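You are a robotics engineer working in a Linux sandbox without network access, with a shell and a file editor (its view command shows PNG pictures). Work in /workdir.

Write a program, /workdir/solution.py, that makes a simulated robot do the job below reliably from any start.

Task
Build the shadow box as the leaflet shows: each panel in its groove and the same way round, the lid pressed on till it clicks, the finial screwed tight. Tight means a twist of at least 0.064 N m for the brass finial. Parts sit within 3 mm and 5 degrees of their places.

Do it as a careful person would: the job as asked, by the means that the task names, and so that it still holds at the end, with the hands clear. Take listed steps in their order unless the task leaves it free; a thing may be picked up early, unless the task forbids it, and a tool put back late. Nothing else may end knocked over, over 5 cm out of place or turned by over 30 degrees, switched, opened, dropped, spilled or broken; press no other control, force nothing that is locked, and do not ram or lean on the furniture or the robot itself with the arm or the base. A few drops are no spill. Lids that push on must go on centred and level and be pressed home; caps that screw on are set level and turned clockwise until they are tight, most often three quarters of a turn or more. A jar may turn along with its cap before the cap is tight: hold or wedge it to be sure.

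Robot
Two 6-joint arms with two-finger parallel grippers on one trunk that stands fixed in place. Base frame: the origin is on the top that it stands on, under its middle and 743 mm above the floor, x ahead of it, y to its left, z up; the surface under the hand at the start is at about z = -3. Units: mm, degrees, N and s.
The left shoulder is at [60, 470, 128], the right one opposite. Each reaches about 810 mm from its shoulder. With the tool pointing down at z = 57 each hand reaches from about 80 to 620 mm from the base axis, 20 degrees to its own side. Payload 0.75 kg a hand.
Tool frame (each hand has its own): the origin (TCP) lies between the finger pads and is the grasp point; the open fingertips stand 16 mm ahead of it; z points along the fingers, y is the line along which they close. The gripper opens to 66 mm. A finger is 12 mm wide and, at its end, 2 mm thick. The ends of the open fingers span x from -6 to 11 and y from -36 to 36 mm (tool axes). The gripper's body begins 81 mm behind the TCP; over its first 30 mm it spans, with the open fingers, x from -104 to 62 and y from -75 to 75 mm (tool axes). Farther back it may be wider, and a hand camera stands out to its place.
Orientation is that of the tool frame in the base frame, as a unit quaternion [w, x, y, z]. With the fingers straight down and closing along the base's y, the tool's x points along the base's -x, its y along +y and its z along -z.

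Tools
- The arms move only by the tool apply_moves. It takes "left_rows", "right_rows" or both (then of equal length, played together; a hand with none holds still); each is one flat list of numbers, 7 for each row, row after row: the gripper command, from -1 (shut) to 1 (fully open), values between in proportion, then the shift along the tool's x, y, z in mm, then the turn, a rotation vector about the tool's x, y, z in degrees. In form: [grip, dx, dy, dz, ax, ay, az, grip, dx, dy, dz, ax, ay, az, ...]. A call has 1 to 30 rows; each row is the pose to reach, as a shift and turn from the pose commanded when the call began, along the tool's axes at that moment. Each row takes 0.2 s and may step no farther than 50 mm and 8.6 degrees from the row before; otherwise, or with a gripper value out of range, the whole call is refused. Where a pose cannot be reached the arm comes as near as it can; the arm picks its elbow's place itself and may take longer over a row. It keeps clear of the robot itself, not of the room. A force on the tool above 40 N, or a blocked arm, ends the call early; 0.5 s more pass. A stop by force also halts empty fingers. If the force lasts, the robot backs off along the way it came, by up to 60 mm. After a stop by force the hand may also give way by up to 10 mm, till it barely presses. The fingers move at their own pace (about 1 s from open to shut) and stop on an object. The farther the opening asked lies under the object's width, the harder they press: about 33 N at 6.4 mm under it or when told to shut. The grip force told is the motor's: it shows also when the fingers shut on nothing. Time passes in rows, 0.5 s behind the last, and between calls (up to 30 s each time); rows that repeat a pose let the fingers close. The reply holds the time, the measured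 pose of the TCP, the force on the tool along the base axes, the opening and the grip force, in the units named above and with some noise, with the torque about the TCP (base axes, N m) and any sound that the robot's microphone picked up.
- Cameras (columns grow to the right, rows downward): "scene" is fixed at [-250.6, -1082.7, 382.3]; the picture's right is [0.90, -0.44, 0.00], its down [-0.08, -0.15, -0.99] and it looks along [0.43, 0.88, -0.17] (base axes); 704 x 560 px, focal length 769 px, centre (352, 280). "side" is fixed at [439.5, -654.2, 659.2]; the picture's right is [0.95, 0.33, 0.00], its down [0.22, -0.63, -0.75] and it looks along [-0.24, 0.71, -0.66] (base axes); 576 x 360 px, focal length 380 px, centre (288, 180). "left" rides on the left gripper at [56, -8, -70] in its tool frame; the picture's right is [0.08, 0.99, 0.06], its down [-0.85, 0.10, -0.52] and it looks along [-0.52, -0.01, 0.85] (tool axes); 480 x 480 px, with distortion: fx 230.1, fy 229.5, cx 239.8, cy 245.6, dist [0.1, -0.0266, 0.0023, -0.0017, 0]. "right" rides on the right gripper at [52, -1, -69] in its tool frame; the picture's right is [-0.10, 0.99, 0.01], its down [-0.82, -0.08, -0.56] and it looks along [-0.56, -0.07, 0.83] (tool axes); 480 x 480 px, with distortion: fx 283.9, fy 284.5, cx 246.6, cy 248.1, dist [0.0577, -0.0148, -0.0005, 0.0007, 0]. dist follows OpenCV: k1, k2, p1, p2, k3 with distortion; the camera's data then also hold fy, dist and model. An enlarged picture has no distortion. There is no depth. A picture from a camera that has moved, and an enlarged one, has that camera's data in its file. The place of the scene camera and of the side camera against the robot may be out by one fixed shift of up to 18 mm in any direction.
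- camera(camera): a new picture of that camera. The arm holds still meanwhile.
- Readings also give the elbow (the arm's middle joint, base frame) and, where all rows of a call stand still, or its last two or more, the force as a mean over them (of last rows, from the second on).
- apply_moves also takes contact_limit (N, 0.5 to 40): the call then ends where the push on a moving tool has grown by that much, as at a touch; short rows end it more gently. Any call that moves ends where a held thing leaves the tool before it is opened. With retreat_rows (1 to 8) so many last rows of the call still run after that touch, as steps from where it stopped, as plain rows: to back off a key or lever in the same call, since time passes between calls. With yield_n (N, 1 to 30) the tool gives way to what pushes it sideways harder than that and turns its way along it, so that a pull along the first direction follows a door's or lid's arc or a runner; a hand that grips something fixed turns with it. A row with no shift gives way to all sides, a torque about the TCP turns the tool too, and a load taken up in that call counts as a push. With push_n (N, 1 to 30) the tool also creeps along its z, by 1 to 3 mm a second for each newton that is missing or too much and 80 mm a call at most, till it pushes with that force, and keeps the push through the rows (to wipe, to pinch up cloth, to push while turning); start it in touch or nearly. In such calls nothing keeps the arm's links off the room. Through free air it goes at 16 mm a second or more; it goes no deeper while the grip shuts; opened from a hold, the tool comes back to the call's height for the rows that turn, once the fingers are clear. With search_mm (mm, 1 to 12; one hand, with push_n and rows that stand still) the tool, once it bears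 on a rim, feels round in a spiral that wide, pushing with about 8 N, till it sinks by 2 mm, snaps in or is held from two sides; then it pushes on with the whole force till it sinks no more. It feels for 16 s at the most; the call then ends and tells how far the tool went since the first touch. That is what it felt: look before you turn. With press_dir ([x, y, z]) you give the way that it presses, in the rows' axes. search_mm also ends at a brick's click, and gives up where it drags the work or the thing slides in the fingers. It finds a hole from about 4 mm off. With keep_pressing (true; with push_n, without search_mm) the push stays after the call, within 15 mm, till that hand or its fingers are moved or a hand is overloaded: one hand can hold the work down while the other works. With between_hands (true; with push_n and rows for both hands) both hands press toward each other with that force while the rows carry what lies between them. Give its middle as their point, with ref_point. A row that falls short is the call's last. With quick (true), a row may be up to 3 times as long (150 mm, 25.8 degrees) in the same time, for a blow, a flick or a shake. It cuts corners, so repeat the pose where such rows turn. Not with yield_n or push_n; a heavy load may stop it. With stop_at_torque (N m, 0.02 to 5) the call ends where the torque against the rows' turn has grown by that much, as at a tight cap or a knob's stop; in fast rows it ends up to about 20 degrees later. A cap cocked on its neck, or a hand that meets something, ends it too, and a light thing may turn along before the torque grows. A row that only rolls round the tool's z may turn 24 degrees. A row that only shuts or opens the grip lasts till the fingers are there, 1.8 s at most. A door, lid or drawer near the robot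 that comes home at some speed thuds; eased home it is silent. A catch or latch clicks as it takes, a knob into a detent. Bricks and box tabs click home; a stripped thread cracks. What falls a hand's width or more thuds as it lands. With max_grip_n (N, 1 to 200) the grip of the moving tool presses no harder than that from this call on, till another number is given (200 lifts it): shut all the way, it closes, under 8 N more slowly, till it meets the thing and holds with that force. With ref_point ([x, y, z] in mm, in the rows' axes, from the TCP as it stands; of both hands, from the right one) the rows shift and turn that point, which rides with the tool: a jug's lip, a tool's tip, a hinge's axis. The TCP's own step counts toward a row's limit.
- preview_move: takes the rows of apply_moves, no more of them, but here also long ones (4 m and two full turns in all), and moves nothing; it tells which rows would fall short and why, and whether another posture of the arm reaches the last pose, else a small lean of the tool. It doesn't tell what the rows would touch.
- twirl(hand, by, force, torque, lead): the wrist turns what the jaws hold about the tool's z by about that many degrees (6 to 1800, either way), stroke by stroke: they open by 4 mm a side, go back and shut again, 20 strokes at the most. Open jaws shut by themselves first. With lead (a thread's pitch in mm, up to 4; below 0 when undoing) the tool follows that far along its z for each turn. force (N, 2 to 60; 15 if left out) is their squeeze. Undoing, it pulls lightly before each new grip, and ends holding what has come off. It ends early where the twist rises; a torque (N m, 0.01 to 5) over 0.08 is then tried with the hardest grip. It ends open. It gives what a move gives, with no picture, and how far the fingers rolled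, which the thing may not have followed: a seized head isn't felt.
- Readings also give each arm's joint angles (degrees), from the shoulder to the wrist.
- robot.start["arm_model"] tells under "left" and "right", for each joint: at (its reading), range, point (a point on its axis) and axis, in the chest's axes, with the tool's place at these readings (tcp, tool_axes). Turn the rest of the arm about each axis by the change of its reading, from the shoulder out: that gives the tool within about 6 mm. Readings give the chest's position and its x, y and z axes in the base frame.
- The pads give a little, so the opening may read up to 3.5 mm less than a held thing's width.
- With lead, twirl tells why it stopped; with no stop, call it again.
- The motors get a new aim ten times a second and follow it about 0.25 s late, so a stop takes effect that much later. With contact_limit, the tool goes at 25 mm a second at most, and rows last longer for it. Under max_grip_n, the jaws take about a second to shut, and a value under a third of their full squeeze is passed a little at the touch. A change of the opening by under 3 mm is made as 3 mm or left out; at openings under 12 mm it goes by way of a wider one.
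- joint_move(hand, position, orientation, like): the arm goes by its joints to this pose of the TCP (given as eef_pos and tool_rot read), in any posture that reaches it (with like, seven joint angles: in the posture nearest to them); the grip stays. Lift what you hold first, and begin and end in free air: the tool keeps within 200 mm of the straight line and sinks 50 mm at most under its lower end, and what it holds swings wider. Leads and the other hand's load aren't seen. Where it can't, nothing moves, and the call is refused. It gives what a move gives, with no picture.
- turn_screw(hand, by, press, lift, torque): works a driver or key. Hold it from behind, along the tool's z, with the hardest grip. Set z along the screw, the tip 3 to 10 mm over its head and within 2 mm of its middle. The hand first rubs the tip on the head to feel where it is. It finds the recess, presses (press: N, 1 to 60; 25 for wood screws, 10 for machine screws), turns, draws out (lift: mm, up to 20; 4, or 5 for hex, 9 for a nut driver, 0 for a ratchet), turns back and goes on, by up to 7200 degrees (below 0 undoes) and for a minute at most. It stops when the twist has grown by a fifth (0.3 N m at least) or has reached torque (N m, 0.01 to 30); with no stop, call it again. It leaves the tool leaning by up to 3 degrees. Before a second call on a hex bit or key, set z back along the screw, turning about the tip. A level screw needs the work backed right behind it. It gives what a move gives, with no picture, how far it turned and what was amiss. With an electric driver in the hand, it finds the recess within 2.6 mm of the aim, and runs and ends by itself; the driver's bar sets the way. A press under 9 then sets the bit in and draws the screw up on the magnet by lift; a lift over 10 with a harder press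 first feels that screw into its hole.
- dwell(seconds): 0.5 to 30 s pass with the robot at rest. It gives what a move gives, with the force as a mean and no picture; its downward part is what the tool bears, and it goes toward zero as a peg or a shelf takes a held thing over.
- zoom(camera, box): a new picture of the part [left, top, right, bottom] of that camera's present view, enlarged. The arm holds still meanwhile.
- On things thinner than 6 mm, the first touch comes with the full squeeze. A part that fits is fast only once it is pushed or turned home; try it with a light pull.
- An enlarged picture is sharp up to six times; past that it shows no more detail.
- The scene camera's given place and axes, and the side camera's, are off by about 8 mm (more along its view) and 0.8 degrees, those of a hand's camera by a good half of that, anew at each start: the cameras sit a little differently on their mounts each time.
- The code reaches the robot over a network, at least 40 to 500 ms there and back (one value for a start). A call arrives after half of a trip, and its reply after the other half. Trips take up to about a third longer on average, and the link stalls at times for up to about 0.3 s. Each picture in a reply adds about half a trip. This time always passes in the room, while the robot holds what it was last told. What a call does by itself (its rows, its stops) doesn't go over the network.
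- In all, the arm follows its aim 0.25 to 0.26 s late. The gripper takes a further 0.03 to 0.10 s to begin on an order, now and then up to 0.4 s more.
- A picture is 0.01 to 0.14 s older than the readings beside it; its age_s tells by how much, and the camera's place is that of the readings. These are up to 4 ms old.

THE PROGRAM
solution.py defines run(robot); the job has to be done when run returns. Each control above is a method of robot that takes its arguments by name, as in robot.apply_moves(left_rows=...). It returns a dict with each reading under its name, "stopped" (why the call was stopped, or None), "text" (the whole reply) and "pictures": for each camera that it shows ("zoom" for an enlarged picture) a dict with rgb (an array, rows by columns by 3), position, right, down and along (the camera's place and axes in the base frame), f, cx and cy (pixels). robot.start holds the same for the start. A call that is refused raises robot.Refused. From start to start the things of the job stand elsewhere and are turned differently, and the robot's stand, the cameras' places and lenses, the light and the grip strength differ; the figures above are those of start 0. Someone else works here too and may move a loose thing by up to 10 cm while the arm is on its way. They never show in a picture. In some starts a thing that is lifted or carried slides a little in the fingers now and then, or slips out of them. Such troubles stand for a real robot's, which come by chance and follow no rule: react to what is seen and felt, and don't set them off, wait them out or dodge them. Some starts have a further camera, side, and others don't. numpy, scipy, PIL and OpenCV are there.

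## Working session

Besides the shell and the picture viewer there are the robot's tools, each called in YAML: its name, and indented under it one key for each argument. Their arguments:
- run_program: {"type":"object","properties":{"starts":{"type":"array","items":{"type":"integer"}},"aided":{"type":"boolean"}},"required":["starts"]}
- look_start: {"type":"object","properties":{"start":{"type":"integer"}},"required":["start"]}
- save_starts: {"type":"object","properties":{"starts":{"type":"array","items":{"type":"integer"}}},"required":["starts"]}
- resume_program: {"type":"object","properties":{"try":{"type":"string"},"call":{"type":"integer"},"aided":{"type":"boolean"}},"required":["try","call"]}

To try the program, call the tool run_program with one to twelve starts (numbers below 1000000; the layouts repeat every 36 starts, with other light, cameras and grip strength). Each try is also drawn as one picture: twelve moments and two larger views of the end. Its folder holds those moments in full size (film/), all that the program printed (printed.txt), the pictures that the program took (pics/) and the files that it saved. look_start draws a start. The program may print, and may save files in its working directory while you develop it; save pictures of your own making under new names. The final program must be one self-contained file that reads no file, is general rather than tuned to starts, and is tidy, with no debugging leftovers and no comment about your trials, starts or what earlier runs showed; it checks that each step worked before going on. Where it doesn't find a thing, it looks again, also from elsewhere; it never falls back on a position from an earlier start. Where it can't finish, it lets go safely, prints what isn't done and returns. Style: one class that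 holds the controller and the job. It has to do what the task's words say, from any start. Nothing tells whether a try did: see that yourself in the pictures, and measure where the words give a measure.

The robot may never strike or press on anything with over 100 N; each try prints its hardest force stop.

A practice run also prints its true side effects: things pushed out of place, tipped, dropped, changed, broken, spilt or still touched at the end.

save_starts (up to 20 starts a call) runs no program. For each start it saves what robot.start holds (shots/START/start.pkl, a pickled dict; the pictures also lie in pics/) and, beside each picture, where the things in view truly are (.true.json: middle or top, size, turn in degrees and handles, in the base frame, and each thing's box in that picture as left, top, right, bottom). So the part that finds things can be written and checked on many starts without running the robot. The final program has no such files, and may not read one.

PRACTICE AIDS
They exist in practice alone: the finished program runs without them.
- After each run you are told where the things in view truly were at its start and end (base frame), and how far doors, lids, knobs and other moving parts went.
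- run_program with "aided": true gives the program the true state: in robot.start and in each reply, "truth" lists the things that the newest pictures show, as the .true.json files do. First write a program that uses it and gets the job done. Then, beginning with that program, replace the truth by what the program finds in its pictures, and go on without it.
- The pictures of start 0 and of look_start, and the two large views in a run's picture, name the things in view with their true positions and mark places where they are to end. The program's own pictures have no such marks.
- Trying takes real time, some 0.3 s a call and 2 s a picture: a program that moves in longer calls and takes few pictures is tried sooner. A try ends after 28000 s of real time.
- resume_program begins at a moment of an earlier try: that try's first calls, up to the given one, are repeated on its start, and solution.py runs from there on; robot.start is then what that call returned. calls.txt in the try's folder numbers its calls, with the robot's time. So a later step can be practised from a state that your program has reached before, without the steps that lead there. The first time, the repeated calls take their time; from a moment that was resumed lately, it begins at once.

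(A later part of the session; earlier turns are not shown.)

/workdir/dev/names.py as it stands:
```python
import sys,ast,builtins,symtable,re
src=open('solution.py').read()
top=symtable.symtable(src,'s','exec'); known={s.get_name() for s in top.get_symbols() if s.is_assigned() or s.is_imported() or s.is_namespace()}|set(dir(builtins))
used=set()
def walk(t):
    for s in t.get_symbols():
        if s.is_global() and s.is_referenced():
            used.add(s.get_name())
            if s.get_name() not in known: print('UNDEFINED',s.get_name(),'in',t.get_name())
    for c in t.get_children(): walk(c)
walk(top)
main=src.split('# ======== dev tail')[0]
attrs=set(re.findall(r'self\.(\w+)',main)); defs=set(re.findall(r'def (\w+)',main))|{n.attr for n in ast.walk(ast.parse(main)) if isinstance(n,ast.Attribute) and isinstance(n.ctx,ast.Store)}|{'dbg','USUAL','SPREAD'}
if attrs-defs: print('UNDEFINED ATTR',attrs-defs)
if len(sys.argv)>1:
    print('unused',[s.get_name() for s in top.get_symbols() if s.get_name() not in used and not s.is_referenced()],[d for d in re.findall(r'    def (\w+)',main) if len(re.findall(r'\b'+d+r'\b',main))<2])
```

```bash
cd /workdir && cat src/f_job.py
```

```text
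    # ------------------------------------------------------------------------------------ finding things

    def calibrate(self):
        """Surveys the table, finds the case and the leaflet, and calibrates both arms on the case."""
        self.forget()
        for arm in self.arms:
            x, y = self.posture(arm).tool[:2, 3] * 0.85 + arm.shoulder[:2] * 0.15
            self.slide(arm, shift(x, y, 305) @ DOWN, shift(240, 290 * arm.side, 330) @ DOWN, pace=40)
            self.grip(arm, NARROW)
        self.survey = []
        for arm in self.arms:
            views = []
            for y, yaw, pitch in (260, 90, 18), (230, 90, 0), (140, 90, -15), (200, 25, -24):
                self.travel(arm, shift(230, y * arm.side, 330) @ rz(-yaw * arm.side) @ ry(pitch) @ DOWN)
                views.append(self.snap(arm))
            if arm.tone is None:
                arm.tone = commonest_colour(np.vstack([v.features[:180:4, ::4].reshape(-1, 3) for v in views[:3]]))
                views = [self.balance(view) for view in views]
            self.survey += views
            self.park(arm)
        self.find(self.case, self.survey)
        self.find(self.leaflet, self.survey)
        self.unexplored = self.unexplored[:1]
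        for arm in self.arms:
            seen = 0
            for slack, x, y in (50, 0, 0.3), (25, 0.6, 0.6), (10, -0.6, 0.6), (0, 0, 1.4), (0, 0, 0), (0, -0.3, 0.8):
                seen += self.see(self.look_at(arm, self.case, (x, y * arm.side, 1), slack, fresh=True), self.case)
            self.park(arm)
            if seen < 4:
                raise RuntimeError('the case was not seen well enough')

    def find_parts(self):
        for thing in self.lid, *self.boards:
            self.find(thing, self.survey)
        self.find_panels(self.panels)
        self.unexplored = []
        self.find(self.finial, self.survey)

    def find(self, thing, views=()):
        """Finds a thing in some views, or else by looking round the table from more and more places."""
        lying = np.concatenate([rz(np.arange(0, 360, 30)) @ ry(tilt) for tilt in (90, 60)] + [[np.eye(4)]])
        attitudes, xs, ys = {
            'case': (rz(np.arange(0, 360, 15)), (80, 480), (-220, 220)),
            'leaflet': (rz(np.arange(-114, -65, 8)), (260, 620), (-280, 280)),
            'left board': (rz(np.arange(0, 180, 10)), (0, 550), (80, 500)),
            'right board': (rz(np.arange(0, 180, 10)), (0, 550), (-500, -80)),
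            'lid': (shift(z=12) @ rz(np.arange(0, 180, 12)), (-60, 550), (-520, 520)),
            'finial': (np.concatenate([shift(z=z) @ lying for z in (8, 23)]), (-100, 560), (-560, 580)),
        }[thing.name]

        def allowed(x, y):
            return xs[0] < x < xs[1] and ys[0] < y < ys[1]

        def found_in(pictures):
            if thing is not self.finial:
                return self.locate(thing, pictures, attitudes, allowed)
            for glint in [point for point in self.glints(pictures) if allowed(*point[:2])][:2]:
                arm = self.nearest_arm(glint)
                close = [self.look(arm, glint, (x, 0, 1), 200, 45, self.boards) for x in both(0.4)]
                if self.locate(thing, close, attitudes, allowed):
                    return True
            return False

        if thing.spot:
            thing.last, thing.spot = [np.r_[self.middle(thing)[:2], 30]] * 2, None
        if views and found_in(views):
            return
        places = np.c_[tuple(grid(*[np.linspace(a + 110, b - 110, 2 + (b - a) // 400) for a, b in (xs, ys)], [0]))]
        places = sorted(places, key=lambda place: norm(place - (thing.last + [(np.mean(xs), np.mean(ys), 0)])[0]))
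        for place in thing.last + places:
            arm = self.nearest_arm(place)
            self.park(self.other(arm))
            self.grip(arm, NARROW)
            above, sideways = np.r_[min(1 - place[0] / 300, 0), 0, 1], np.r_[0.3 * unit(self.random.normal(size=2)), 0]
            if found_in([self.look(arm, place, above + sign * sideways, 370, past=self.things) for sign in (1, -1)]):
                return
        raise RuntimeError(f'the {thing.name} is not to be found')

    def glints(self, views):
        """Places near the table where small patches of brass show, the clearest first."""
        found = []
        for view in views:
            view.pose = self.posture(view.arm, view.read).camera
            brass = likeness(view.features, BRASS)
            patch = cv2.GaussianBlur(brass, (0, 0), 3) - 1.5 * cv2.GaussianBlur(brass, (0, 0), 14)
            pixels = np.argwhere((patch == ndimage.maximum_filter(patch, 25)) & (patch > 0.12))[:, ::-1]
            eye, lines = view.pose[:3, 3], sight_lines(view, pixels)
            points = eye + lines * (self.table + 15 - eye[2]) / np.minimum(lines[:, 2:], -1e-3)
            printed = cast(view, pixels, [(self.leaflet.rough, self.placing(self.leaflet))])[1] >= 0
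            found += zip(patch[tuple(pixels[~printed].T[::-1])], points[~printed])
        places = []
        for _, point in sorted(found, key=lambda entry: -entry[0]):
            if all(norm(point - place) > 40 for place in places):
                places.append(point)
        return places

    def find_panels(self, panels):
        """Looks at each board from both sides, and places the panels in its slots."""
        views = []
        for arm, board in zip(self.arms, self.boards):
            self.park(self.other(arm))
            views.append([self.look(arm, self.on(board, z=45)[:3, 3], (self.where(board) @ rx(tilt))[:3, 2], 330, 160,
                                    self.things) for tilt in both(22)])
            self.find(board, views[-1])
        self.sort_panels(views, panels)
        for panel in panels:
            if not any([self.see(view, panel) for view in views[panel.slot[0] is self.boards[1]]]):
                raise RuntimeError(f'the {panel.name} is not in any slot')

    # ------------------------------------------------------------------------------------ handling

    def check_again(self, arm, thing):
        """Looks from where the hand is whether a thing is still in its place, and notes small shifts."""
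        self.suppose(thing, self.where(thing), (2.5, 2.5, 1), (0.7, 0.7, 2))
        if not self.see(self.snap(arm, self.middle(thing), thing.radius + 25), thing):
            raise RuntimeError(f'the {thing.name} is no longer where it was')

    def pick(self, arm, thing, grasp, width, opening, rise):
        """Grips a thing where it is width thick, and lifts it by rise. grasp is the tool's pose in the thing's frame."""
        self.park(self.other(arm))
        self.travel(arm, self.where(thing) @ grasp @ shift(z=-80))
        self.grip(arm, max(opening, 50))
        self.check_again(arm, thing)
        self.grip(arm, opening)
        self.approach(arm, self.where(thing) @ grasp @ shift(z=[-30, -18, -8, 0]), 10)
        if not max(width * self.scale - 3.6, EMPTY) < self.grip(arm, 0) < width * self.scale + 2:
            raise RuntimeError(f'the {thing.name} is not between the fingers')
        tool = self.posture(arm).tool
        pose = tool @ nudge(inv(grasp), twist(inv(tool) @ self.where(thing), inv(grasp)) * [1, 0, 1, 0, 1, 0])
        thing.taken = Record(pose=self.where(thing), opening=opening, rise=rise)
        self.suppose(thing, pose, (2, 0.5, 2), (0.4, 2, 0.4), arm)
        self.lift(arm, rise)

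    def set_down(self, arm, place):
        thing = self.held(arm)
        self.travel(arm, self.tool_for(thing, shift(z=thing.taken.rise) @ place))
        self.approach(arm, self.tool_for(thing, shift(z=[22, 14]) @ place))
        self.slide(arm, self.tool_for(thing, shift(z=-0.5) @ place), pace=4)
        self.let_go(arm, thing.taken.opening)

    def lift(self, arm, height):
        self.slide(arm, shift(z=height) @ self.aimed(arm))

    def tool_for(self, thing, pose):
        """Where the tool has to be for the thing that it holds to have a pose."""
        return pose @ inv(thing.spot.pose)

    def let_go(self, arm, opening, back=55):
        """Opens the fingers and draws the hand back along them."""
        thing = self.held(arm)
        if thing:
            self.suppose(thing, self.where(thing), 5, 4)
        self.grip(arm, opening)
        self.slide(arm, self.aimed(arm) @ shift(z=-back), pace=15)

    # ------------------------------------------------------------------------------------ the case

    def place_case(self):
        """Stands the case where both hands reach over it and each camera can face the panels."""
        case = self.case
        x, y, skew, flip = grid(np.arange(150, 301, 10), np.arange(-60, 61, 10), (0, -15, 15, -30, 30), (0, 180))
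        places = np.concatenate([[self.where(case)], shift(x, y, self.table) @ rz(skew + flip)])
        gaps = self.room(apply(self.placing(case, places), case.skin), [case]).min(1)
        elbow = np.min([solve_joints(self.nearest_arm(self.middle(panel)).shoulder,
                                     places @ shift(0, groove * self.scale, 242 * self.scale) @ DOWN)[:, 2]
                        for panel, groove in zip(self.panels, GROOVES)], 0)
        cost = (np.abs((heading(places) + 90) % 180 - 90) ** 2 / 100 + norm(places[:, :2, 3] - (205, 0), axis=1) / 10
                + np.maximum(45 - gaps, 0) / 3 + 100 * (gaps < 12) + np.maximum(45 - elbow, 0) ** 2 / 15)
        if cost[0] < cost.min() + 6:
            return
        best = np.argsort(cost)[:60]
        along, tilt, flip = grid((0, -18, 18), (0, -15, 15, -28, 28), (0, 180))
        grasps = shift(along, 33.5 * self.scale, CASE_TOP * self.scale - 6) @ ry(tilt) @ rz(flip) @ DOWN @ shift(-4)
        plans = []
        for arm in self.arms:
            self.park(arm)
        for arm in self.arms:
            tools = places[np.r_[0, best], None] @ grasps
            fine = np.all([self.ease(arm, poses, [case]) > 10
                           for poses in (tools, tools @ shift(z=-80), shift(z=70) @ tools)], 0)
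            roll = solve_joints(arm.shoulder, tools)[..., 5]
            total = (cost[best, None] + np.abs(along) / 4 + np.abs(tilt) / 8 + np.abs(roll[1:] - roll[0]) / 60
                     + 1e3 * ~(fine[0] & fine[1:]))
            place, grasp = np.unravel_index(total.argmin(), total.shape)
            plans.append((total.min(), arm, places[best[place]], grasps[grasp]))
        total, arm, place, grasp = min(plans, key=lambda plan: plan[0])
        if total > 1e3:
            raise RuntimeError('no hand can bring the case near')
        self.pick(arm, case, grasp, 4, 26, 30)
        self.set_down(arm, place)
        if not self.see(self.look_at(arm, case, (0, 0.4 * arm.side, 1), 20), case):
            raise RuntimeError('the case is not where it was put')

    # ------------------------------------------------------------------------------------ the panels

    def watch(self, watcher, height, yaw, rise=28, distance=290, radius=150):
        """A view of the case, round a point at some height, from the watcher's side of it."""
        across = self.where(self.case)[:3, 1]
        across = rz(yaw)[:3, :3] @ across * np.sign(across[1]) * watcher.side
        self.grip(watcher, NARROW)
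        return self.look(watcher, self.on(self.case, z=height)[:3, 3], across + UP * np.tan(np.radians(rise)), distance,
                         radius, [self.case] + [thing for thing in self.things if thing.seat or self.holder(thing)])

    def renew(self, *things):
        """Allows for things having been nudged or having slid in the fingers, the more so after a failure."""
        for thing in things:
            holder = self.holder(thing)
            mm, degrees = np.array([(2, 0.3, 2), (0.2, 2, 0.2)] if holder else (2, 1)) * min(1 + self.attempt, 3)
            self.suppose(thing, self.where(thing), mm, degrees, holder)

    def measure(self, view, *things):
        for thing in things:
            if not self.see(view, thing):
                raise RuntimeError(f'the {thing.name} is not where it should be')

    def fit_panel(self, panel, groove):
        if not panel.seat:
            self.insert_panel(panel, groove)
        self.check_panel(panel)

    def insert_panel(self, panel, groove):
        case = self.case
        if not self.holder(panel):
            self.take_panel(panel)
        arm = self.holder(panel)
        watcher = self.other(arm)

        def entry(height, inset=1.8, tilt=5.0):
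            """The tool's pose with the panel's lower right corner so high over the case and so far from its wall."""
            corner = self.on(case, CASE_INNER - inset, groove, CASE_TOP + height) @ ry(tilt)
            return self.tool_for(panel, corner @ shift(-PANEL_HALF * self.scale, 0, PANEL_HEIGHT * self.scale))

        def corners():
            """The panel's lower corners, from the groove's mouth."""
            return apply(inv(self.on(case, 0, groove, CASE_TOP)) @ self.placing(panel), lower_corners)

        lower_corners = box(both(PANEL_HALF), [0], [-PANEL_HEIGHT])
        self.travel(arm, entry(17))
        self.renew(case, panel)
        view = self.watch(watcher, 155, -25)
        self.dbg('facing', self.fit(view, panel, rz(180)).support, self.fit(view, panel).support)
        if len(panel.solids) > 1 and self.fit(view, panel, rz(180)).support > self.fit(view, panel).support:
            self.suppose(panel, self.where(panel) @ rz(180), (2, 0.5, 2), (0.4, 2, 0.4), arm)
            self.measure(view, panel, case)
            self.park(watcher)
            self.travel(arm, entry(17))
        else:
            self.measure(view, panel, case)
        self.measure(self.watch(watcher, 155, 25), panel, case)

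        # The low corner goes in first and is led against the wall, which leaves all the play to the other one.
        self.hover(arm, entry(5), 105, (0.6, 1, 2, 0.3))
        self.slide(arm, entry(-4), pace=3)
        self.dbg('in', corners())
        trim = arm.trim
        gap = CASE_INNER * self.scale - corners()[1, 0]
        self.trim(arm, np.r_[(0.9 + 0.6 * gap) * self.where(case)[:3, 0] @ entry(0)[:3, :3], 0], 105)
        self.slide(arm, entry(-5), entry(-19), pace=2)
        self.dbg('down', corners())
        self.renew(case, panel)
        self.measure(self.snap(watcher, self.on(case, z=120)[:3, 3], 135), panel, case)
        self.dbg('seen', corners())
        if corners()[:, 2].max() > -2 or np.abs(corners()[:, 1]).max() > 4:
            raise RuntimeError(f'the {panel.name} did not enter its groove')
        panel.seat = 0, groove, CASE_FLOOR + PANEL_HEIGHT
        arm.trim = trim
        self.approach(arm, [entry(-22, 1, 2.5)] + [entry(-depth, 0.75, 0) for depth in (30, 50, 70)], 60)
        self.dbg('deep', corners())
        self.slide(arm, entry(-82 if groove == GROOVES[0] else -87, 0.75, 0), pace=5)
        self.dbg('end', corners())
        self.let_go(arm, NARROW)

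    def check_panel(self, panel):
        """Looks whether a panel has slid home. If that doesn't show, the fingertips push it down and feel for it."""
        case = self.case
        arm = self.closest_hand(case)
        self.suppose(panel, self.on(case, *panel.seat), (1, 1, 3), 0.5)
        self.renew(case)
        view = self.watch(self.other(arm), 90, 0, 50)
        self.measure(view, case)
        seat = self.on(case, *panel.seat)
        home = self.see(view, panel) and norm(twist(seat, self.where(panel))[:3]) < 2.5
        self.dbg('seat', twist(self.where(panel), seat)[:3])
        if not home:
            self.grip(arm, 0)
            tools = seat @ rz([90, -90]) @ DOWN @ shift(-4, 0, -15)
            tool = tools[np.abs(solve_joints(arm.shoulder, tools)[:, 5]).argmin()]
            self.park(self.other(arm))
            self.travel(arm, shift(z=100) @ tool)
            self.approach(arm, shift(z=[60, 30, 15, 0]) @ tool, 15)
            self.bear_down(arm, 7)
            proud = self.miss(arm, tool, 15)[2]
            self.dbg('felt', proud)
            self.relax(arm)
            self.lift(arm, 55)
            if abs(proud) > 3.5:
                raise RuntimeError(f'the {panel.name} is not down in its groove')
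        panel.spot, panel.rough = None, [panel.hull]

    def closest_hand(self, thing):
        return min(self.arms, key=lambda arm: norm(self.posture(arm).tool[:2, 3] - self.middle(thing)[:2]))

    def take_panel(self, panel):
        """Draws a panel out of its slot by the middle of its top edge."""
        arm = self.nearest_arm(self.middle(panel))
        tilt, flip = grid((0, -12, 12), (0, 180))
        grasps = shift(z=-10) @ ry(tilt) @ rz(flip) @ DOWN @ shift(-4, 0, -15)
        tools = self.where(panel) @ grasps
        over = self.on(self.case, z=CASE_TOP + PANEL_HEIGHT + 20)
        gaps = np.min([self.ease(arm, poses, [panel]) for poses in (tools, shift(z=130) @ tools)], 0)
        cost = np.maximum(25 - gaps, 0) + np.abs(tilt) + np.abs(solve_joints(arm.shoulder, tools)[:, 5]) / 60
        cost += 500 * ~within_limits(solve_joints(arm.shoulder, over @ grasps))
        self.pick(arm, panel, grasps[cost.argmin()], 3, 22, 125)
```

```bash
cd /workdir && cat src/g_top.py src/h_run.py; cat dev/tail.py; cat build.sh
```

```text
    # ------------------------------------------------------------------------------------ the lid

    def take_lid(self):
        """Lifts the lid by the middle of its gable."""
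        lid = self.lid
        arm = self.nearest_arm(self.middle(lid))
        tilt, flip = grid((0, -12, 12, -24, 24), (0, 180))
        grasps = shift(z=27 * self.scale) @ ry(tilt) @ rz(flip) @ DOWN @ shift(-2, 0, -8)
        tools = self.where(lid) @ grasps
        gaps = np.min([self.ease(arm, poses, [lid]) for poses in (tools, tools @ shift(z=-80), shift(z=60) @ tools)], 0)
        cost = 3 * np.maximum(12 - gaps, 0) + np.abs(tilt) + np.abs(solve_joints(arm.shoulder, tools)[:, 5]) / 60
        self.pick(arm, lid, grasps[cost.argmin()], 12, 34, 60)

    def fit_lid(self):
        """Sets the lid over the case's rim and presses harder and harder till it clicks."""
        case, lid = self.case, self.lid
        if not self.holder(lid):
            self.take_lid()
        arm = self.holder(lid)
        watcher = self.other(arm)
        seats = self.on(case, z=CASE_TOP) @ rz([0, 180])
        flip = rz(180 * np.abs(solve_joints(arm.shoulder, self.tool_for(lid, seats))[:, 5]).argmin())

        def over(height):
            return self.tool_for(lid, self.on(case, z=LID_SEAT + height) @ flip)

        self.travel(arm, over(27))
        self.renew(case, lid)
        for yaw in -35, 35:
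            self.measure(self.watch(watcher, 115, yaw, 22, 250, 125), lid, case)
        self.hover(arm, over(11), 35, (0.6, 0.6, 1.5, 0.25))
        self.clicks = 0
        self.slide(arm, over(-1), pace=3)
        for force in 8, 16, 23, 29, 34:
            self.bear_down(arm, force)
            self.dbg('pressed', self.lid_gap(), np.array(self.readings[arm.name + '_wrist_force']))
            if self.clicks:
                break
            if self.lid_gap() > 5:
                raise RuntimeError('the lid did not go over the rim')
        else:
            raise RuntimeError('the lid does not click')
        lid.seat = 0, 0, LID_SEAT

    def lid_gap(self):
        """How far the lid's highest corner is over its seat."""
        corners = apply(self.placing(self.lid), box(both(CASE_OUTER), both(CASE_DEPTH), [0]))
        return corners[:, 2].max() - self.on(self.case, z=LID_SEAT)[2, 3]

    def check_lid(self):
        """Lets go of the lid, and looks whether it is down all round."""
        arm = self.closest_hand(self.lid)
        if self.held(arm):
            self.relax(arm)
            self.let_go(arm, 30)
        self.renew(self.case, self.lid)
        self.measure(self.watch(self.other(arm), 100, 35 * arm.side, 22, 250, 125), self.lid, self.case)
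        self.dbg('seat', self.lid_gap())
        if self.lid_gap() > 3:
            raise RuntimeError('the lid is not down all round')

    # ------------------------------------------------------------------------------------ the finial

    def stand_finial(self):
        """Takes the lying finial with the hand leaning toward its point, and sets it down leaning the other way.

        Where the hand has no room to lean enough, the finial is only laid down where it has.
        """
        finial = self.finial
        arm = self.nearest_arm(self.middle(finial))
        self.park(self.other(arm))
        self.grip(arm, 34)
        pose = self.where(finial)
        self.suppose(finial, shift(*pose[:3, 3]) @ rz(heading(pose @ ry(-90))) @ ry(lean(pose)), 1, 1)

        def holds(slant, flip, sideways=0):
            return rz(sideways) @ ry(-slant) @ rz(flip) @ DOWN @ shift(-4, 0, -8.5)

        def roomy(tools):
            gaps = [self.ease(arm, poses, [finial]) - need for poses, need in (
                (tools, 0), (tools @ shift(z=-25), 13), (tools @ shift(z=-80), 18), (shift(z=45) @ tools, 18))]
            return np.min(gaps + [38 - lean(tools @ DOWN)], 0)

        slant, flip, sideways = grid(np.arange(30, 121, 6), (0, 180), (0, -10, 10))
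        grasps = holds(slant, flip, sideways)
        best = np.argmin(np.maximum(slant, 50) + np.abs(sideways) + 20 * np.maximum(-roomy(self.where(finial) @ grasps), 0)
                         + 0.1 * lean(self.where(finial) @ grasps @ DOWN))
        tilt = slant[best] - 35 if slant[best] < 62 else 90
        height = self.scale * (FINIAL_FOOT * np.cos(np.radians(tilt)) + FINIAL_RADIUS * abs(np.sin(np.radians(tilt))))
        x, y, yaw = grid(np.arange(100, 451, 25), arm.side * np.arange(130, 481, 25), np.arange(0, 360, 30))
        places = shift(x, y, self.table + height) @ rz(yaw)
        afterwards = holds(0, 0) if tilt < 90 else ry(90) @ holds(54, 0)
        cost = (20 * np.maximum(-np.minimum(roomy(places @ ry(tilt) @ grasps[best]), roomy(places @ afterwards)), 0)
                + np.maximum(70 - self.room(places[:, :3, 3], [finial]), 0)
                + np.abs(norm(places[:, :2, 3] - arm.shoulder[:2], axis=1) - 320) / 10
                + np.abs(solve_joints(arm.shoulder, places @ ry(tilt) @ grasps[best])[:, 3]) / 10)
        place = places[cost.argmin()] @ ry(tilt)
        self.dbg('plan', slant[best], flip[best], sideways[best], roomy(self.where(finial) @ grasps)[best], place[:3, 3], cost.min())
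        self.pick(arm, finial, grasps[best], 2 * FINIAL_RADIUS, 34, 45)
        self.set_down(arm, place)
        self.find(finial)

    def take_finial(self):
        """Stands the finial up, and lifts it from above by its barrel."""
        finial = self.finial
        for _ in range(4):
            if lean(self.where(finial)) > 15:
                self.stand_finial()
        if lean(self.where(finial)) > 15:
            raise RuntimeError('the finial does not stand')
        arm = self.nearest_arm(self.middle(finial))
        self.suppose(finial, shift(*self.where(finial)[:3, 3]), 1, 0.1)
        grasps = rz(np.arange(0, 360, 20)) @ DOWN @ shift(z=-10)
        tools = self.where(finial) @ grasps
        cost = np.abs(solve_joints(arm.shoulder, tools)[:, 5]) / 60 + sum(
            np.maximum(20 - self.ease(arm, tools @ shift(z=-back), [finial]), 0) for back in (0, 20, 80))
        self.pick(arm, finial, grasps[cost.argmin()], 2 * FINIAL_RADIUS, 34, 45)

    def over_stud(self, arm, height):
        """The upright tool at a height over the gable, rolled back as far as a stroke begins."""
        tool = shift(z=height) @ shift(*self.on(self.lid, z=GABLE_TOP)[:3, 3]) @ DOWN
        return tool @ rz(-STROKE - solve_joints(arm.shoulder, tool)[5])

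    def fit_finial(self):
        """Sets the finial on the stud."""
        lid, finial = self.lid, self.finial
        if not self.holder(finial):
            self.take_finial()
        arm = self.holder(finial)
        watcher = self.other(arm)

        def over(height):
            return self.over_stud(arm, height) @ shift(*-apply(finial.spot.pose, (0, 0, -FINIAL_FOOT * self.scale)))

        self.travel(arm, over(25))
        self.renew(finial, lid)
        for yaw in -35, 35:
            self.measure(self.watch(watcher, CASE_TOP + 45, yaw * arm.side, 20, 220, 70), lid, finial)
        self.hover(arm, over(9), 18, (0.5, 0.5, 1.5, 9))
        self.dbg('mark', self.finial_foot())
        self.slide(arm, over(2), pace=2)
        self.bear_down(arm, 6)
        self.dbg('low', self.finial_foot())
        self.renew(finial, lid)
        self.measure(self.snap(watcher, self.on(lid, z=45)[:3, 3], 50), lid, finial)
        self.dbg('mark', self.finial_foot())
        if (np.abs(self.finial_foot()) > (3, 3, 5.4 * self.scale)).any():
            raise RuntimeError('the finial did not go onto the stud')
        finial.seat = 0, 0, LID_SEAT + GABLE_TOP + FINIAL_FOOT

    def finial_foot(self):
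        """Where the finial's foot is, from the foot of the stud."""
        return (inv(self.on(self.lid, z=GABLE_TOP)) @ self.on(self.finial, z=-FINIAL_FOOT))[:3, 3]

    def stroke(self, arm):
        """Turns the finial as far as the wrist goes, and tells whether it is tight.

        The hand presses the box onto the table meanwhile, so that it can't turn along.
        """
        tight = False
        while not tight and arm.aim[5] < STROKE - 10:
            self.bear_down(arm, 9)
            try:
                self.twists.append(self.roll(arm, min(107, STROKE - arm.aim[5]), stop_at_torque=1.5 * TIGHT))
                self.dbg('rolled', self.twists[-1], np.array(self.readings[arm.name + '_wrist_force']), self.posture(arm).tool[:3, 3])
                if self.twists[-1] < np.median(self.twists) + 0.75 * TIGHT:
                    continue
            except RuntimeError as stop:
                if 'torque' not in str(stop):
                    raise
                self.bear_down(arm, 9)
            # A stop springs back a little, so the last degrees are turned one by one.
            extra = [0, 0]
            while not tight and len(extra) < 14:
                extra.append(self.roll(arm, 1.2) - np.median(self.twists))
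                tight = np.mean(extra[-3:]) > 1.5 * TIGHT
            self.dbg('snug', np.array(extra) * 100, np.array(self.readings[arm.name + '_wrist_force']))
        self.relax(arm)
        return tight

    def screw_finial(self):
        """Turns the finial till it is tight, with the fingers centred on it anew for each stroke."""
        lid = self.lid
        arm = self.closest_hand(lid)
        watcher = self.other(arm)
        if not self.held(arm):
            self.grip(arm, 34)
            self.travel(arm, self.over_stud(arm, 70))
            self.renew(lid)
            for yaw in -35, 35:
                self.measure(self.watch(watcher, CASE_TOP + 45, yaw * arm.side, 20, 220, 100), lid)
        for _ in range(12):
            if not self.held(arm):
                self.roll(arm, -STROKE - arm.aim[5], 24)
                self.renew(lid)
                self.measure(self.snap(watcher, self.on(lid, z=30)[:3, 3], 100), lid)
                self.hover(arm, self.over_stud(arm, 20.5) @ shift(-1), 10, (0.6, 0.8, 1.5, 9))
                if self.grip(arm, 0) < 13:
                    raise RuntimeError('the finial is not between the fingers')
            tight = self.stroke(arm)
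            self.let_go(arm, 34, 55 if tight else 10)
            if tight:
                return
        raise RuntimeError('the finial does not get tight')

    def check_finial(self):
        """Looks whether the finial is down on the gable."""
        lid, finial = self.lid, self.finial
        watcher = self.other(self.closest_hand(lid))
        self.renew(lid)
        self.suppose(finial, self.on(lid, z=GABLE_TOP + FINIAL_FOOT), 2, 2)
        self.measure(self.watch(watcher, CASE_TOP + 45, -35 * watcher.side, 20, 220, 70), lid, finial)
        self.dbg('seat', self.finial_foot())
        if self.finial_foot()[2] > 2.5:
            raise RuntimeError('the finial is not down on the gable')

    # ------------------------------------------------------------------------------------ all of it

    def clear_hands(self, keep=()):
        """Takes both hands out of the work and parks them. What they hold goes back, but for the things to keep."""
        for arm in self.arms:
            thing, opening = self.held(arm), self.readings[arm.name + '_opening']
            if arm.at_work:
                self.relax(arm)
            if arm.opening == 0 and (not thing or thing.seat or opening < EMPTY):
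                self.let_go(arm, min(opening + NARROW, 66), 0)
            for _ in range(6):
                if arm.at_work and self.clearance(arm, self.posture(arm).q)[0] < 15:
                    self.lift(arm, 25)
        for arm in sorted(self.arms, key=lambda a: bool(self.held(a))):
            thing = self.held(arm)
            if thing and not any(thing is other for other in keep):
                self.set_down(arm, thing.taken.pose)
            self.park(arm)

    def recover(self, thing):
        """After a failure, clears the hands and finds the case and the thing at hand again."""
        self.clear_hands([*self.panels, self.lid])
        if not thing:
            return
        for part in self.things:
            if part.seat:
                part.spot = None
        if self.case.spot:
            self.renew(self.case)
        arm = self.nearest_arm(self.random.normal(size=2))
        if not (self.case.spot and self.see(self.look_at(arm, self.case, (0, 0.8 * arm.side, 1), 20), self.case)):
            self.find(self.case)
        if thing is self.case or thing.seat or self.holder(thing):
            pass
        elif thing.name in PANELS:
            self.find_panels([panel for panel in self.panels if not panel.seat])
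        else:
            self.find(thing)
        for arm in self.arms:
            self.park(arm)

    def achieve(self, task, step, thing):
        """Runs a step till it works, a few times at most. Tells whether it did."""
        for self.attempt in range(6):
            try:
                if self.attempt:
                    self.recover(thing)
                step()
                return True
            except (RuntimeError, np.linalg.LinAlgError, self.robot.Refused) as trouble:
                print(f'{task}: {trouble}')
        return False

    def run(self):
        steps = [('find the case', self.calibrate, None), ('find the parts', self.find_parts, None),
                 ('bring the case within reach', self.place_case, self.case),
                 *[(f'fit the {panel.name}', partial(self.fit_panel, panel, groove), panel)
                   for panel, groove in zip(self.panels, GROOVES)],
                 ('press the lid on', self.fit_lid, self.lid), ('check the lid', self.check_lid, self.lid),
                 ('set the finial on', self.fit_finial, self.finial),
                 ('screw the finial tight', self.screw_finial, self.finial),
                 ('check the finial', self.check_finial, self.finial)]
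        while steps and self.achieve(*steps[0]):
            steps.pop(0)
        self.achieve('clear the hands', self.clear_hands, None)
        print('Not done: ' + ', '.join(step[0] for step in steps) if steps else 'The shadow box is built.')


def run(robot):
    ShadowBoxBuilder(robot).run()


# ======== dev tail
import pickle, time, os, sys, traceback
np.set_printoptions(suppress=True,precision=1,linewidth=220)
cv2.setNumThreads(1)
class Rec:
    def __init__(s,r): s.r=r; s.start=r.start; s.Refused=r.Refused; s.f=open('rec.pkl','wb'); pickle.dump(r.start,s.f); s.n=0; s.last=r.start
    def __getattr__(s,name):
        def f(**kw):
            try: out=getattr(s.r,name)(**kw)
            except s.Refused as e: pickle.dump((name,kw,str(e)),s.f); raise
            s.n+=1; o=dict(out); o['pictures']={k:{**p,'rgb':cv2.imencode('.png',p['rgb'])[1]} for k,p in (out.get('pictures') or {}).items()}
            pickle.dump((name,kw,o),s.f); s.f.flush(); s.last=out; return out
        return f
class Dev(ShadowBoxBuilder):
    nv=0; draw_all=False; out='.'
    def dbg(s,*a):
        print(f"[{s.robot.n} t{s.readings['t']:.0f}]",*[np.array2string(x.ravel()) if isinstance(x,np.ndarray) else f'{x:.2f}' if isinstance(x,float) else x for x in a],file=s.log,flush=True)
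        if a[0]=='mark': s.save()
    def save(s):
        pickle.dump(({k:v for k,v in s.__dict__.items() if k not in('robot','log','survey','lastfit','out')},None,s.robot.start),open(f'{s.out}/state{s.robot.n}.pkl','wb'))
    def make_view(s,arm,p):
        v=super().make_view(arm,p); v.rgb=p['rgb']; s.nv+=1; v.id=s.robot.n
        for t in s.robot.last.get('truth') or []: s.truth[t['name']]=t
        return v
    def fit(s,*a,**k):
        s.lastfit=super().fit(*a,**k); return s.lastfit
    def overlay(s,v,t,pose,tag=''):
        im=v.rgb[:,:,::-1].copy(); P=s.placing(t,pose); c=visible_edges(v,t.solids,P,s.screens(v,t),6)
        for p,bd in zip(project(v,apply(P,c.points))[0],c.border): cv2.circle(im,tuple((p*8).astype(int).tolist()),7,(255,0,255) if bd else (255,0,0),-1,cv2.LINE_AA,3)
        cv2.imwrite(f'{s.out}/o{v.id:03d}_{t.name.split()[0]}{tag}.jpg',im)
    def see(s,v,t):
        before=s.expectation(v.arm,v.read,t.spot)[0]; ok=super().see(v,t); f=s.lastfit
        s.dbg('  see' if ok else '  MISS',v.id,v.arm.name[0],t.name,f.share,f.count,twist(s.expectation(v.arm,v.read,t.spot)[0],before)*[1,1,1,57,57,57],*(['misfit',s.sightings[-1].misfit] if ok else []))
        if s.draw_all or not ok: s.overlay(v,t,f.pose,'' if ok else '_x')
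        if f.share>.5:
            u=np.random.default_rng(1).integers(0,480,(3000,2)); d,p,_=cast(v,u*1.,[(t.solids,s.placing(t,f.pose))]); k=(p>=0)&(d<cast(v,u*1.,s.screens(v,t))[0])
            pickle.dump((t.name,v.id,f.share,p[k][:40],v.features[u[k,1],u[k,0]][:40]),open(s.out+'/col.pkl','ab'))
        if t.spot.holder and 'pane' in t.name:
            X,Z=np.meshgrid(np.arange(-75,75,.25),np.arange(5,-105,-.25)); u=project(v,apply(s.placing(t,f.pose),np.stack([X,0*X,Z],-1)))[0]
            cv2.imwrite(f'{s.out}/r{v.id:03d}_{t.name.split()[0]}.jpg',cv2.remap(v.rgb[:,:,::-1],u.astype(np.float32),None,cv2.INTER_CUBIC))
        return ok
    def miss(s,*a):
        m=super().miss(*a); s.trims.append(m); return m
    trims=[]
    def approach(s,*a,**k):
        s.trims=[]; r=super().approach(*a,**k); s.dbg('  approach',*s.trims); return r
    def hover(s,*a,**k):
        s.trims=[]; r=super().hover(*a,**k); s.dbg('  hover',*s.trims); return r
    def call(s,control,arm,**kw):
        try: super().call(control,arm,**kw)
        finally:
            x=[l for l in s.readings.get('text','').split('\n') if l and not l.startswith(('t:','head','left_','right_','chest','left joints','right joints'))]
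            if x: s.dbg('  TEXT',x)
    def grip(s,arm,o):
        r=super().grip(arm,o)
        if o==0: s.dbg('  grip',r)
        return r
def traced(name):
    f=getattr(ShadowBoxBuilder,name)
    def g(s,*a,**k):
        s.dbg('>',name,*[x.name for x in a if hasattr(x,'name')],'cpu',int(time.process_time()),'scale',f'{s.scale:.4f}')
        if name in ('place_case','fit_panel','fit_lid','fit_finial','recover'): s.save()
        try: return f(s,*a,**k)
        except RuntimeError as e: s.dbg('FAIL',name,str(e)); raise
    setattr(Dev,name,g)
for n in 'calibrate find_parts check_lid check_finial clear_hands find find_panels pick place_case fit_panel fit_lid fit_finial stand_finial screw_finial recover'.split():
    if hasattr(ShadowBoxBuilder,n): traced(n)
def run(robot):
    B=Dev(Rec(robot)); B.log=open('log.txt','w'); B.truth={}
    try: B.run()
    except RuntimeError as e: print('ERR',e)
    finally: B.dbg('END cpu',int(time.process_time()))
def resumed(robot,path):
    D,_,st=pickle.load(open(path,'rb')); R=Rec(robot); R.start=st; B=Dev(R); B.__dict__.update(D); B.log=open('log.txt','w'); B.at_rest=False
    R.n=int(path.split('state')[-1][:-4]); return B
def tr(s,*names):
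    r=s.robot.camera(camera='scene')
    for t in r.get('truth') or []:
        if any(n in t['name'] for n in names): print('   TRUE',t['name'],t['centre'],t['yaw'],t['tilt'],t['foot_top_z'])
def st(s,arm,tag):
    print(tag,s.robot.n,'tip',apply(s.posture(arm).tool,(4.4,0,15)),'F',s.readings[arm.name+'_wrist_force'],'open',s.readings[arm.name+'_opening'])
#!/bin/bash
# build.sh [clean]: concatenates src into solution.py (with the dev tail unless clean); keeps a copy under the next run number
cd /workdir; mkdir -p builds; n=$(printf %03d $((10#$(ls runs | tail -1 | cut -c1-3)+1)))
cat src/[a-y]_*.py > builds/$n.py
if [ "$1" = clean ]; then cp builds/$n.py solution.py; else cat builds/$n.py dev/tail.py $1 > solution.py; fi
python -c "import ast;ast.parse(open('solution.py').read())" && echo built $n $(wc -l < builds/$n.py) lines
python dev/names.py
```

```bash
cd /workdir && cat v/f.py; cat dev/drop.py; cat dev/off.py | head -70
```

```text
from off import *
cv2.setNumThreads(1)
def rim(inset,n=10):
    c=box(both(70-inset),[0],(-inset,inset-100))[[0,2,3,1,0]]
    return np.linspace(c[:-1],c[1:],n,endpoint=False,axis=1)
def sample(view,image,points):
    return cv2.remap(image,project(view,points)[0].astype(np.float32),None,cv2.INTER_LINEAR)
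def novel(B,v,p):
    v.pose=B.posture(v.arm,v.read).camera
    paint=p.solids[0].paint
    L=likeness(v.features,paint)
    if paint==FROST: L*=np.clip(v.features[...,0]/.3,0,1)
    L*=1-np.exp(-.5*((v.features/[.2,.07,.05])**2).sum(-1))
    pix=np.c_[tuple(grid(*[np.arange(2,480,4)]*2)[::-1]]
    seen=cast(v,pix,B.screens(v,p))[1].reshape(120,120)
    L*=cv2.resize(1.-np.isin(seen,(BLACK,WHITE,FROST,paint)),(480,480))
    return L.astype(np.float32)
def search(B,p,V,at):
    R=B.random; N=30000
    probes=(rim(5)[0] if p.name=='clear pane' else rim(5).reshape(-1,3))
    mid=probes.mean(0); probes=(probes-mid)*B.scale
    Ls=[novel(B,v,p) for v in V]
    def jitter(poses,n,mm,rad):
        out=np.repeat(poses[:,None],n,1)
        out[...,:3,3]+=R.normal(size=out.shape[:2]+(3,))*mm
        out[...,:3,:3]=Rotation.from_rotvec(R.normal(size=(len(poses)*n,3))*rad).as_matrix().reshape(-1,n,3,3)@out[...,:3,:3]
        out[:,0]=poses
        return out
    poses=jitter(shift(*at[:2],B.table+50)[None],N,(70,70,35),9)[0]
    for blur,keep in (14,1000),(9,400),(5,200),(3,100):
        maps=[cv2.GaussianBlur(L,(0,0),blur*v.f/370)-cv2.GaussianBlur(L,(0,0),2.5*blur*v.f/370) for L,v in zip(Ls,V)]
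        def score(P):
            pts=apply(P.reshape(-1,4,4),probes)
            s=np.array([sample(v,m,pts) for v,m in zip(V,maps)])
            return (np.tanh(s*10).mean((0,2))-np.maximum(B.table-3-pts[...,2].min(1),0)/100).reshape(P.shape[:-2])
        poses=poses[np.argsort(-score(poses))[:keep]]
        for k in 1,.8,.6,.4,.3:
            J=jitter(poses,20,.7*blur*k,.7*blur*k/55); poses=J[np.arange(len(J)),score(J).argmax(1)]
    s=score(poses); o=np.argsort(-s)
    return poses[o]@shift(*-mid*B.scale),s[o],Ls
def data():
    for f in sorted(glob.glob('/workdir/runs/040_*/drop*.pkl')):
        B,(p,V,at)=loadstate(f)
        for v in V: v.features=v.features.astype(np.float32)
        yield f[-15:-12]+' '+f[-7:-4]+' '+p.name[:5],B,p,V,at,np.array(B.truth[p.name]['centre'])
def crop(B,p,V,c,pose):
    best=max(V,key=lambda v:cast(v,project(v,c+np.random.default_rng(0).normal(size=(99,3))*30)[0],B.screens(v,p)[:1])[0].mean()-50*max(0,np.abs(project(v,c)[0]-240).max()-180))
    u=project(best,c)[0]; r=best.f*.33; im=cv2.getRectSubPix(best.rgb[:,:,::-1].copy(),(int(2*r),)*2,tuple(u)); k=200/len(im); im=cv2.resize(im,(200,200))
    q=((project(best,apply(B.placing(p,pose),rim(0,1)[:,0]))[0]-u)*k+99.5)
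    cv2.polylines(im,[(q*8).astype(np.int32)],True,(255,0,255),1,cv2.LINE_AA,3); cv2.circle(im,tuple(q[0].astype(int).tolist()),3,(0,255,0),-1);cv2.circle(im,tuple(q[1].astype(int).tolist()),3,(255,255,0),-1)
    return im
if __name__=='__main__':
    ims=[];L=[]
    for name,B,p,V,at,c in data():
        t=time.time(); P,s,Ls=search(B,p,V,at)
        d=norm(apply(B.placing(p,P),p.middle[None])[:,0]-c,axis=1)
        if p.name=='clear pane': l=apply(inv(P),c[None])[:,0]; d=np.hypot(l[:,0],np.hypot(l[:,1],l[:,2]+5)-45*B.scale)
        k=np.flatnonzero(d<10)
        if not len(k) or k[0]:
            print(name,f'{time.time()-t:.1f}s',d[0].round(),s[0].round(2),(k[0],s[k[0]].round(2)) if len(k) else None,len(k))
            ims.append(crop(B,p,V,c,P[0])); L.append(name)
    sheet(ims,'v/a.png',7,(200,200),L)

# ======== dev: lets panels fall at random moments
DROPS={}
_send=ShadowBoxBuilder.send
def dropping(s,arm,poses,**o):
    t=s.held(arm)
    if t is None or t.name not in DROPS or arm.opening: return _send(s,arm,poses,**o)
    k=DROPS[t.name]
    if k>=len(poses):
        DROPS[t.name]-=len(poses); return _send(s,arm,poses,**o)
    del DROPS[t.name]
    batch=poses[np.minimum(np.arange(k+2),len(poses)-1)]; 
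    if len(batch)>28: _send(s,arm,batch[:-20]); batch=batch[-20:]
    steps=inv(arm.command)@batch; g=np.full(len(batch),-1.); g[-2:]=-.7
    rows=np.c_[g,steps[:,:3,3],Rotation.from_matrix(steps[:,:3,:3]).as_rotvec(degrees=True)]
    s.robot.apply_moves(**{arm.name+'_rows':rows.ravel().tolist()}); arm.command=batch[-1]
    s.readings=s.robot.apply_moves(**{arm.name+'_rows':[-1.,0,0,0,0,0,0]*2}); s.at_rest=False
    q=solve_joints(arm.shoulder,arm.command); arm.aim=2*q-s.order(arm,q); arm.trim=np.eye(4)
    s.dbg('DROP',t.name,s.middle(t),s.readings[arm.name+'_opening'])
    if s.readings[arm.name+'_opening']>.5: raise RuntimeError('dev: caught again')
    raise RuntimeError('dev drop')
def plan_drops(robot):
    g=np.random.default_rng(int(abs(sum(robot.start['left_wrist_force'])*1000+robot.start['left_eef_pos'][0]*10)))
    for n in PANELS: DROPS[n]=int(g.integers(6,13) if g.random()<.4 else g.integers(13,42))
Dev.send=dropping
import sys,glob,pickle,time; sys.path[:0]=['/workdir/dev','/workdir']
src=''.join(open(f).read() for f in sorted(glob.glob('/workdir/src/[a-y]_*.py'))); open('/workdir/v/sol.py','w').write(src)
exec(compile(src,'/workdir/v/sol.py','exec'))
from truth import truth; from sheet import sheet
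np.set_printoptions(suppress=True,precision=2,linewidth=200)
def tscale(s):
    t=truth(s); return np.sum([t[n]['size'] for n in('grooved case','gabled lid','slotted board')])/(176+92+114.55+165.2+80.2+53+190+210+16)
def tpose(t): return shift(*t['centre'][:2],t['foot_top_z'][0])@rz(t['yaw'])
def load7(s):
    L=pickle.load(open(f'/workdir/runs/007_start{s}/log.pkl','rb')); B=ShadowBoxBuilder(Record(start=L[0]['r'])); V=[]
    for e in L:
        if 'zoom' in e['r'].get('pictures',{}):
            B.readings=e['last']; p=e['r']['pictures']['zoom']; v=B.make_view(B.arms[e['h']=='right'],p); v.tag=e['tag']; v.rgb=p['rgb']; V.append(v)
    for a in B.arms: a.tone=commonest_colour(np.vstack([v.features[:180:4,::4].reshape(-1,3) for v in V if v.tag=='survey' and v.arm is a]))
    for v in V: B.balance(v)
    return B,V
def draw(B,v,things,poses=None,z=1):
    v.pose=B.posture(v.arm,v.read).camera
    im=cv2.resize(v.rgb[:,:,::-1],None,fx=z,fy=z,interpolation=cv2.INTER_CUBIC).copy()
    for i,t in enumerate(things):
        P=B.placing(t,poses[i] if poses else B.expectation(v.arm,v.read,t.spot)[0])
        c=visible_edges(v,t.solids,P,B.screens(v,t),5); u=project(v,apply(P,c.points))[0]
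        for p,bd in zip((u+.5)*z-.5,c.border): cv2.circle(im,tuple((p*8).astype(int).tolist()),7,(255,0,255) if bd else (255,0,0),-1,cv2.LINE_AA,3)
    return im
def loadcal(s):
    B,V=load7(s); B.unknowns,B.covariance,B.spots,B.sightings,B.arms,B.case.spot=pickle.load(open(f'/workdir/v/cal{s}.pkl','rb'))
    for v in V: v.arm=B.arms[v.arm.name=='right']
    return B,V,[v for v in V if v.tag=='survey'],truth(s)
def loadcal(s):
    B,V=load7(s); D=pickle.load(open(f'/workdir/v/cal{s}.pkl','rb'))
    for k in 'unknowns covariance spots sightings arms'.split(): setattr(B,k,D[k])
    for a,b in zip(B.things,D['things']): a.spot=b.spot
    for v in V: v.arm=B.arms[v.arm.name=='right']
    return B,V,[v for v in V if v.tag=='survey'],truth(s)
def observe(B,v,th,pose=None):
    e,v.pose,J=B.expectation(v.arm,v.read,th.spot)
    return Record(v=Record(**v.__dict__),pose=e if pose is None else pose,exp=e,cov=J@B.uncertainty(th.spot)@J.T+np.diag([.05]*3+[2e-6]*3),others=B.screens(v,th),size=B.size(th))
def fit_dims(fn,par,free,obs,sigs,pr=.05):
    for sig in sigs:
        H=np.eye(len(free))*pr; g=np.zeros(len(free)); keep=[]; hits=[]
        S=fn(Record(**par)); dS=[fn(Record(**{**par,f:par[f]+.01})) for f in free]
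        E=np.vstack([p.edges for p in S]); idx=[[np.abs(p.edges[:,:,None]-p.corners).sum(-1).argmin(-1)] for p in S]
        dE=[(np.vstack([p.corners[i[0]] for p,i in zip(D,idx)])-E)*100 for D in dS]
        for o in obs:
            v=o.v; P=o.pose*[o.size,o.size,o.size,1]; c=visible_edges(v,S,P,o.others,3)
            if len(c.points)<12: continue
            run=E[:,1]-E[:,0]; tt=np.clip(((c.points[:,None]-E[:,0])*run).sum(-1)/(run**2).sum(-1),0,1); k=norm(E[:,0]+tt[...,None]*run-c.points[:,None],axis=-1).argmin(1); tt=tt[np.arange(len(k)),k][:,None]
            u,n,z=lay_out(v,P,c.points,c.tangents); off,m=match_edges(v,c,u,n,sig)
            gain=np.c_[n*v.f,(n*(v.centre-u)).sum(1)]/z[:,None]@v.pose[:3,:3].T
            Jp=np.c_[gain,np.cross(c.points@P[:3,:3].T,gain)]; Jd=np.array([(gain*((d[k,0]*(1-tt)+d[k,1]*tt)@P[:3,:3].T)).sum(1) for d in dE]).T
            w=m/(1+(off/(sig*1.2))**2)**2*.5; A=inv(Jp.T@(Jp*w[:,None])+inv(o.cov)); b=Jp.T@(w*off)+inv(o.cov)@twist(o.exp,o.pose); C=Jd.T@(Jp*w[:,None])
            H+=Jd.T@(Jd*w[:,None])-C@A@C.T; g+=Jd.T@(w*off)-C@A@b; keep.append((o,A,b,C)); hits.append((np.minimum(m/.25,1)*(abs(off)<1.2)).mean())
        d=np.linalg.solve(H,g)
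        for f,x in zip(free,d): par[f]+=x
        for o,A,b,C in keep: o.pose=nudge(o.pose,A@(b-C.T@d))
    print(', '.join(f'{k}={x:.2f}' for k,x in par.items()),'share',np.percentile(hits,[0,10,50,100])); return par
def loadstate(f='/workdir/v/state.pkl'):
    D,a,st=pickle.load(open(f,'rb')); B=ShadowBoxBuilder(Record(start=st)); B.__dict__.update(D); return B,a
```

```bash
cd /workdir && sed -i 's/pix=np.c_\[tuple(grid(\*\[np.arange(2,480,4)\]\*2)\[::-1\]\]/pix=np.c_[tuple(grid(*[np.arange(2,480,4)]*2)[::-1])]/' v/f.py && time ./py v/f.py
```

```text
143 380 clear 0.4s 15.0 0.82 (np.int64(28), np.float64(0.81)) 12
144 338 clear 0.4s 20.0 0.75 (np.int64(44), np.float64(0.72)) 2
146 319 clear 0.5s 140.0 0.56 None 0
147 324 clear 0.5s 157.0 0.58 None 0
148 163 sky p 1.2s 20.0 0.64 (np.int64(14), np.float64(0.54)) 33
148 196 hills 1.2s 60.0 0.68 (np.int64(16), np.float64(0.63)) 9
148 322 clear 0.4s 10.0 0.11 (np.int64(1), np.float64(0.11)) 20
149 323 clear 0.5s 152.0 0.75 None 0
real	0m52.187s
user	0m48.962s
sys	0m2.777s
```

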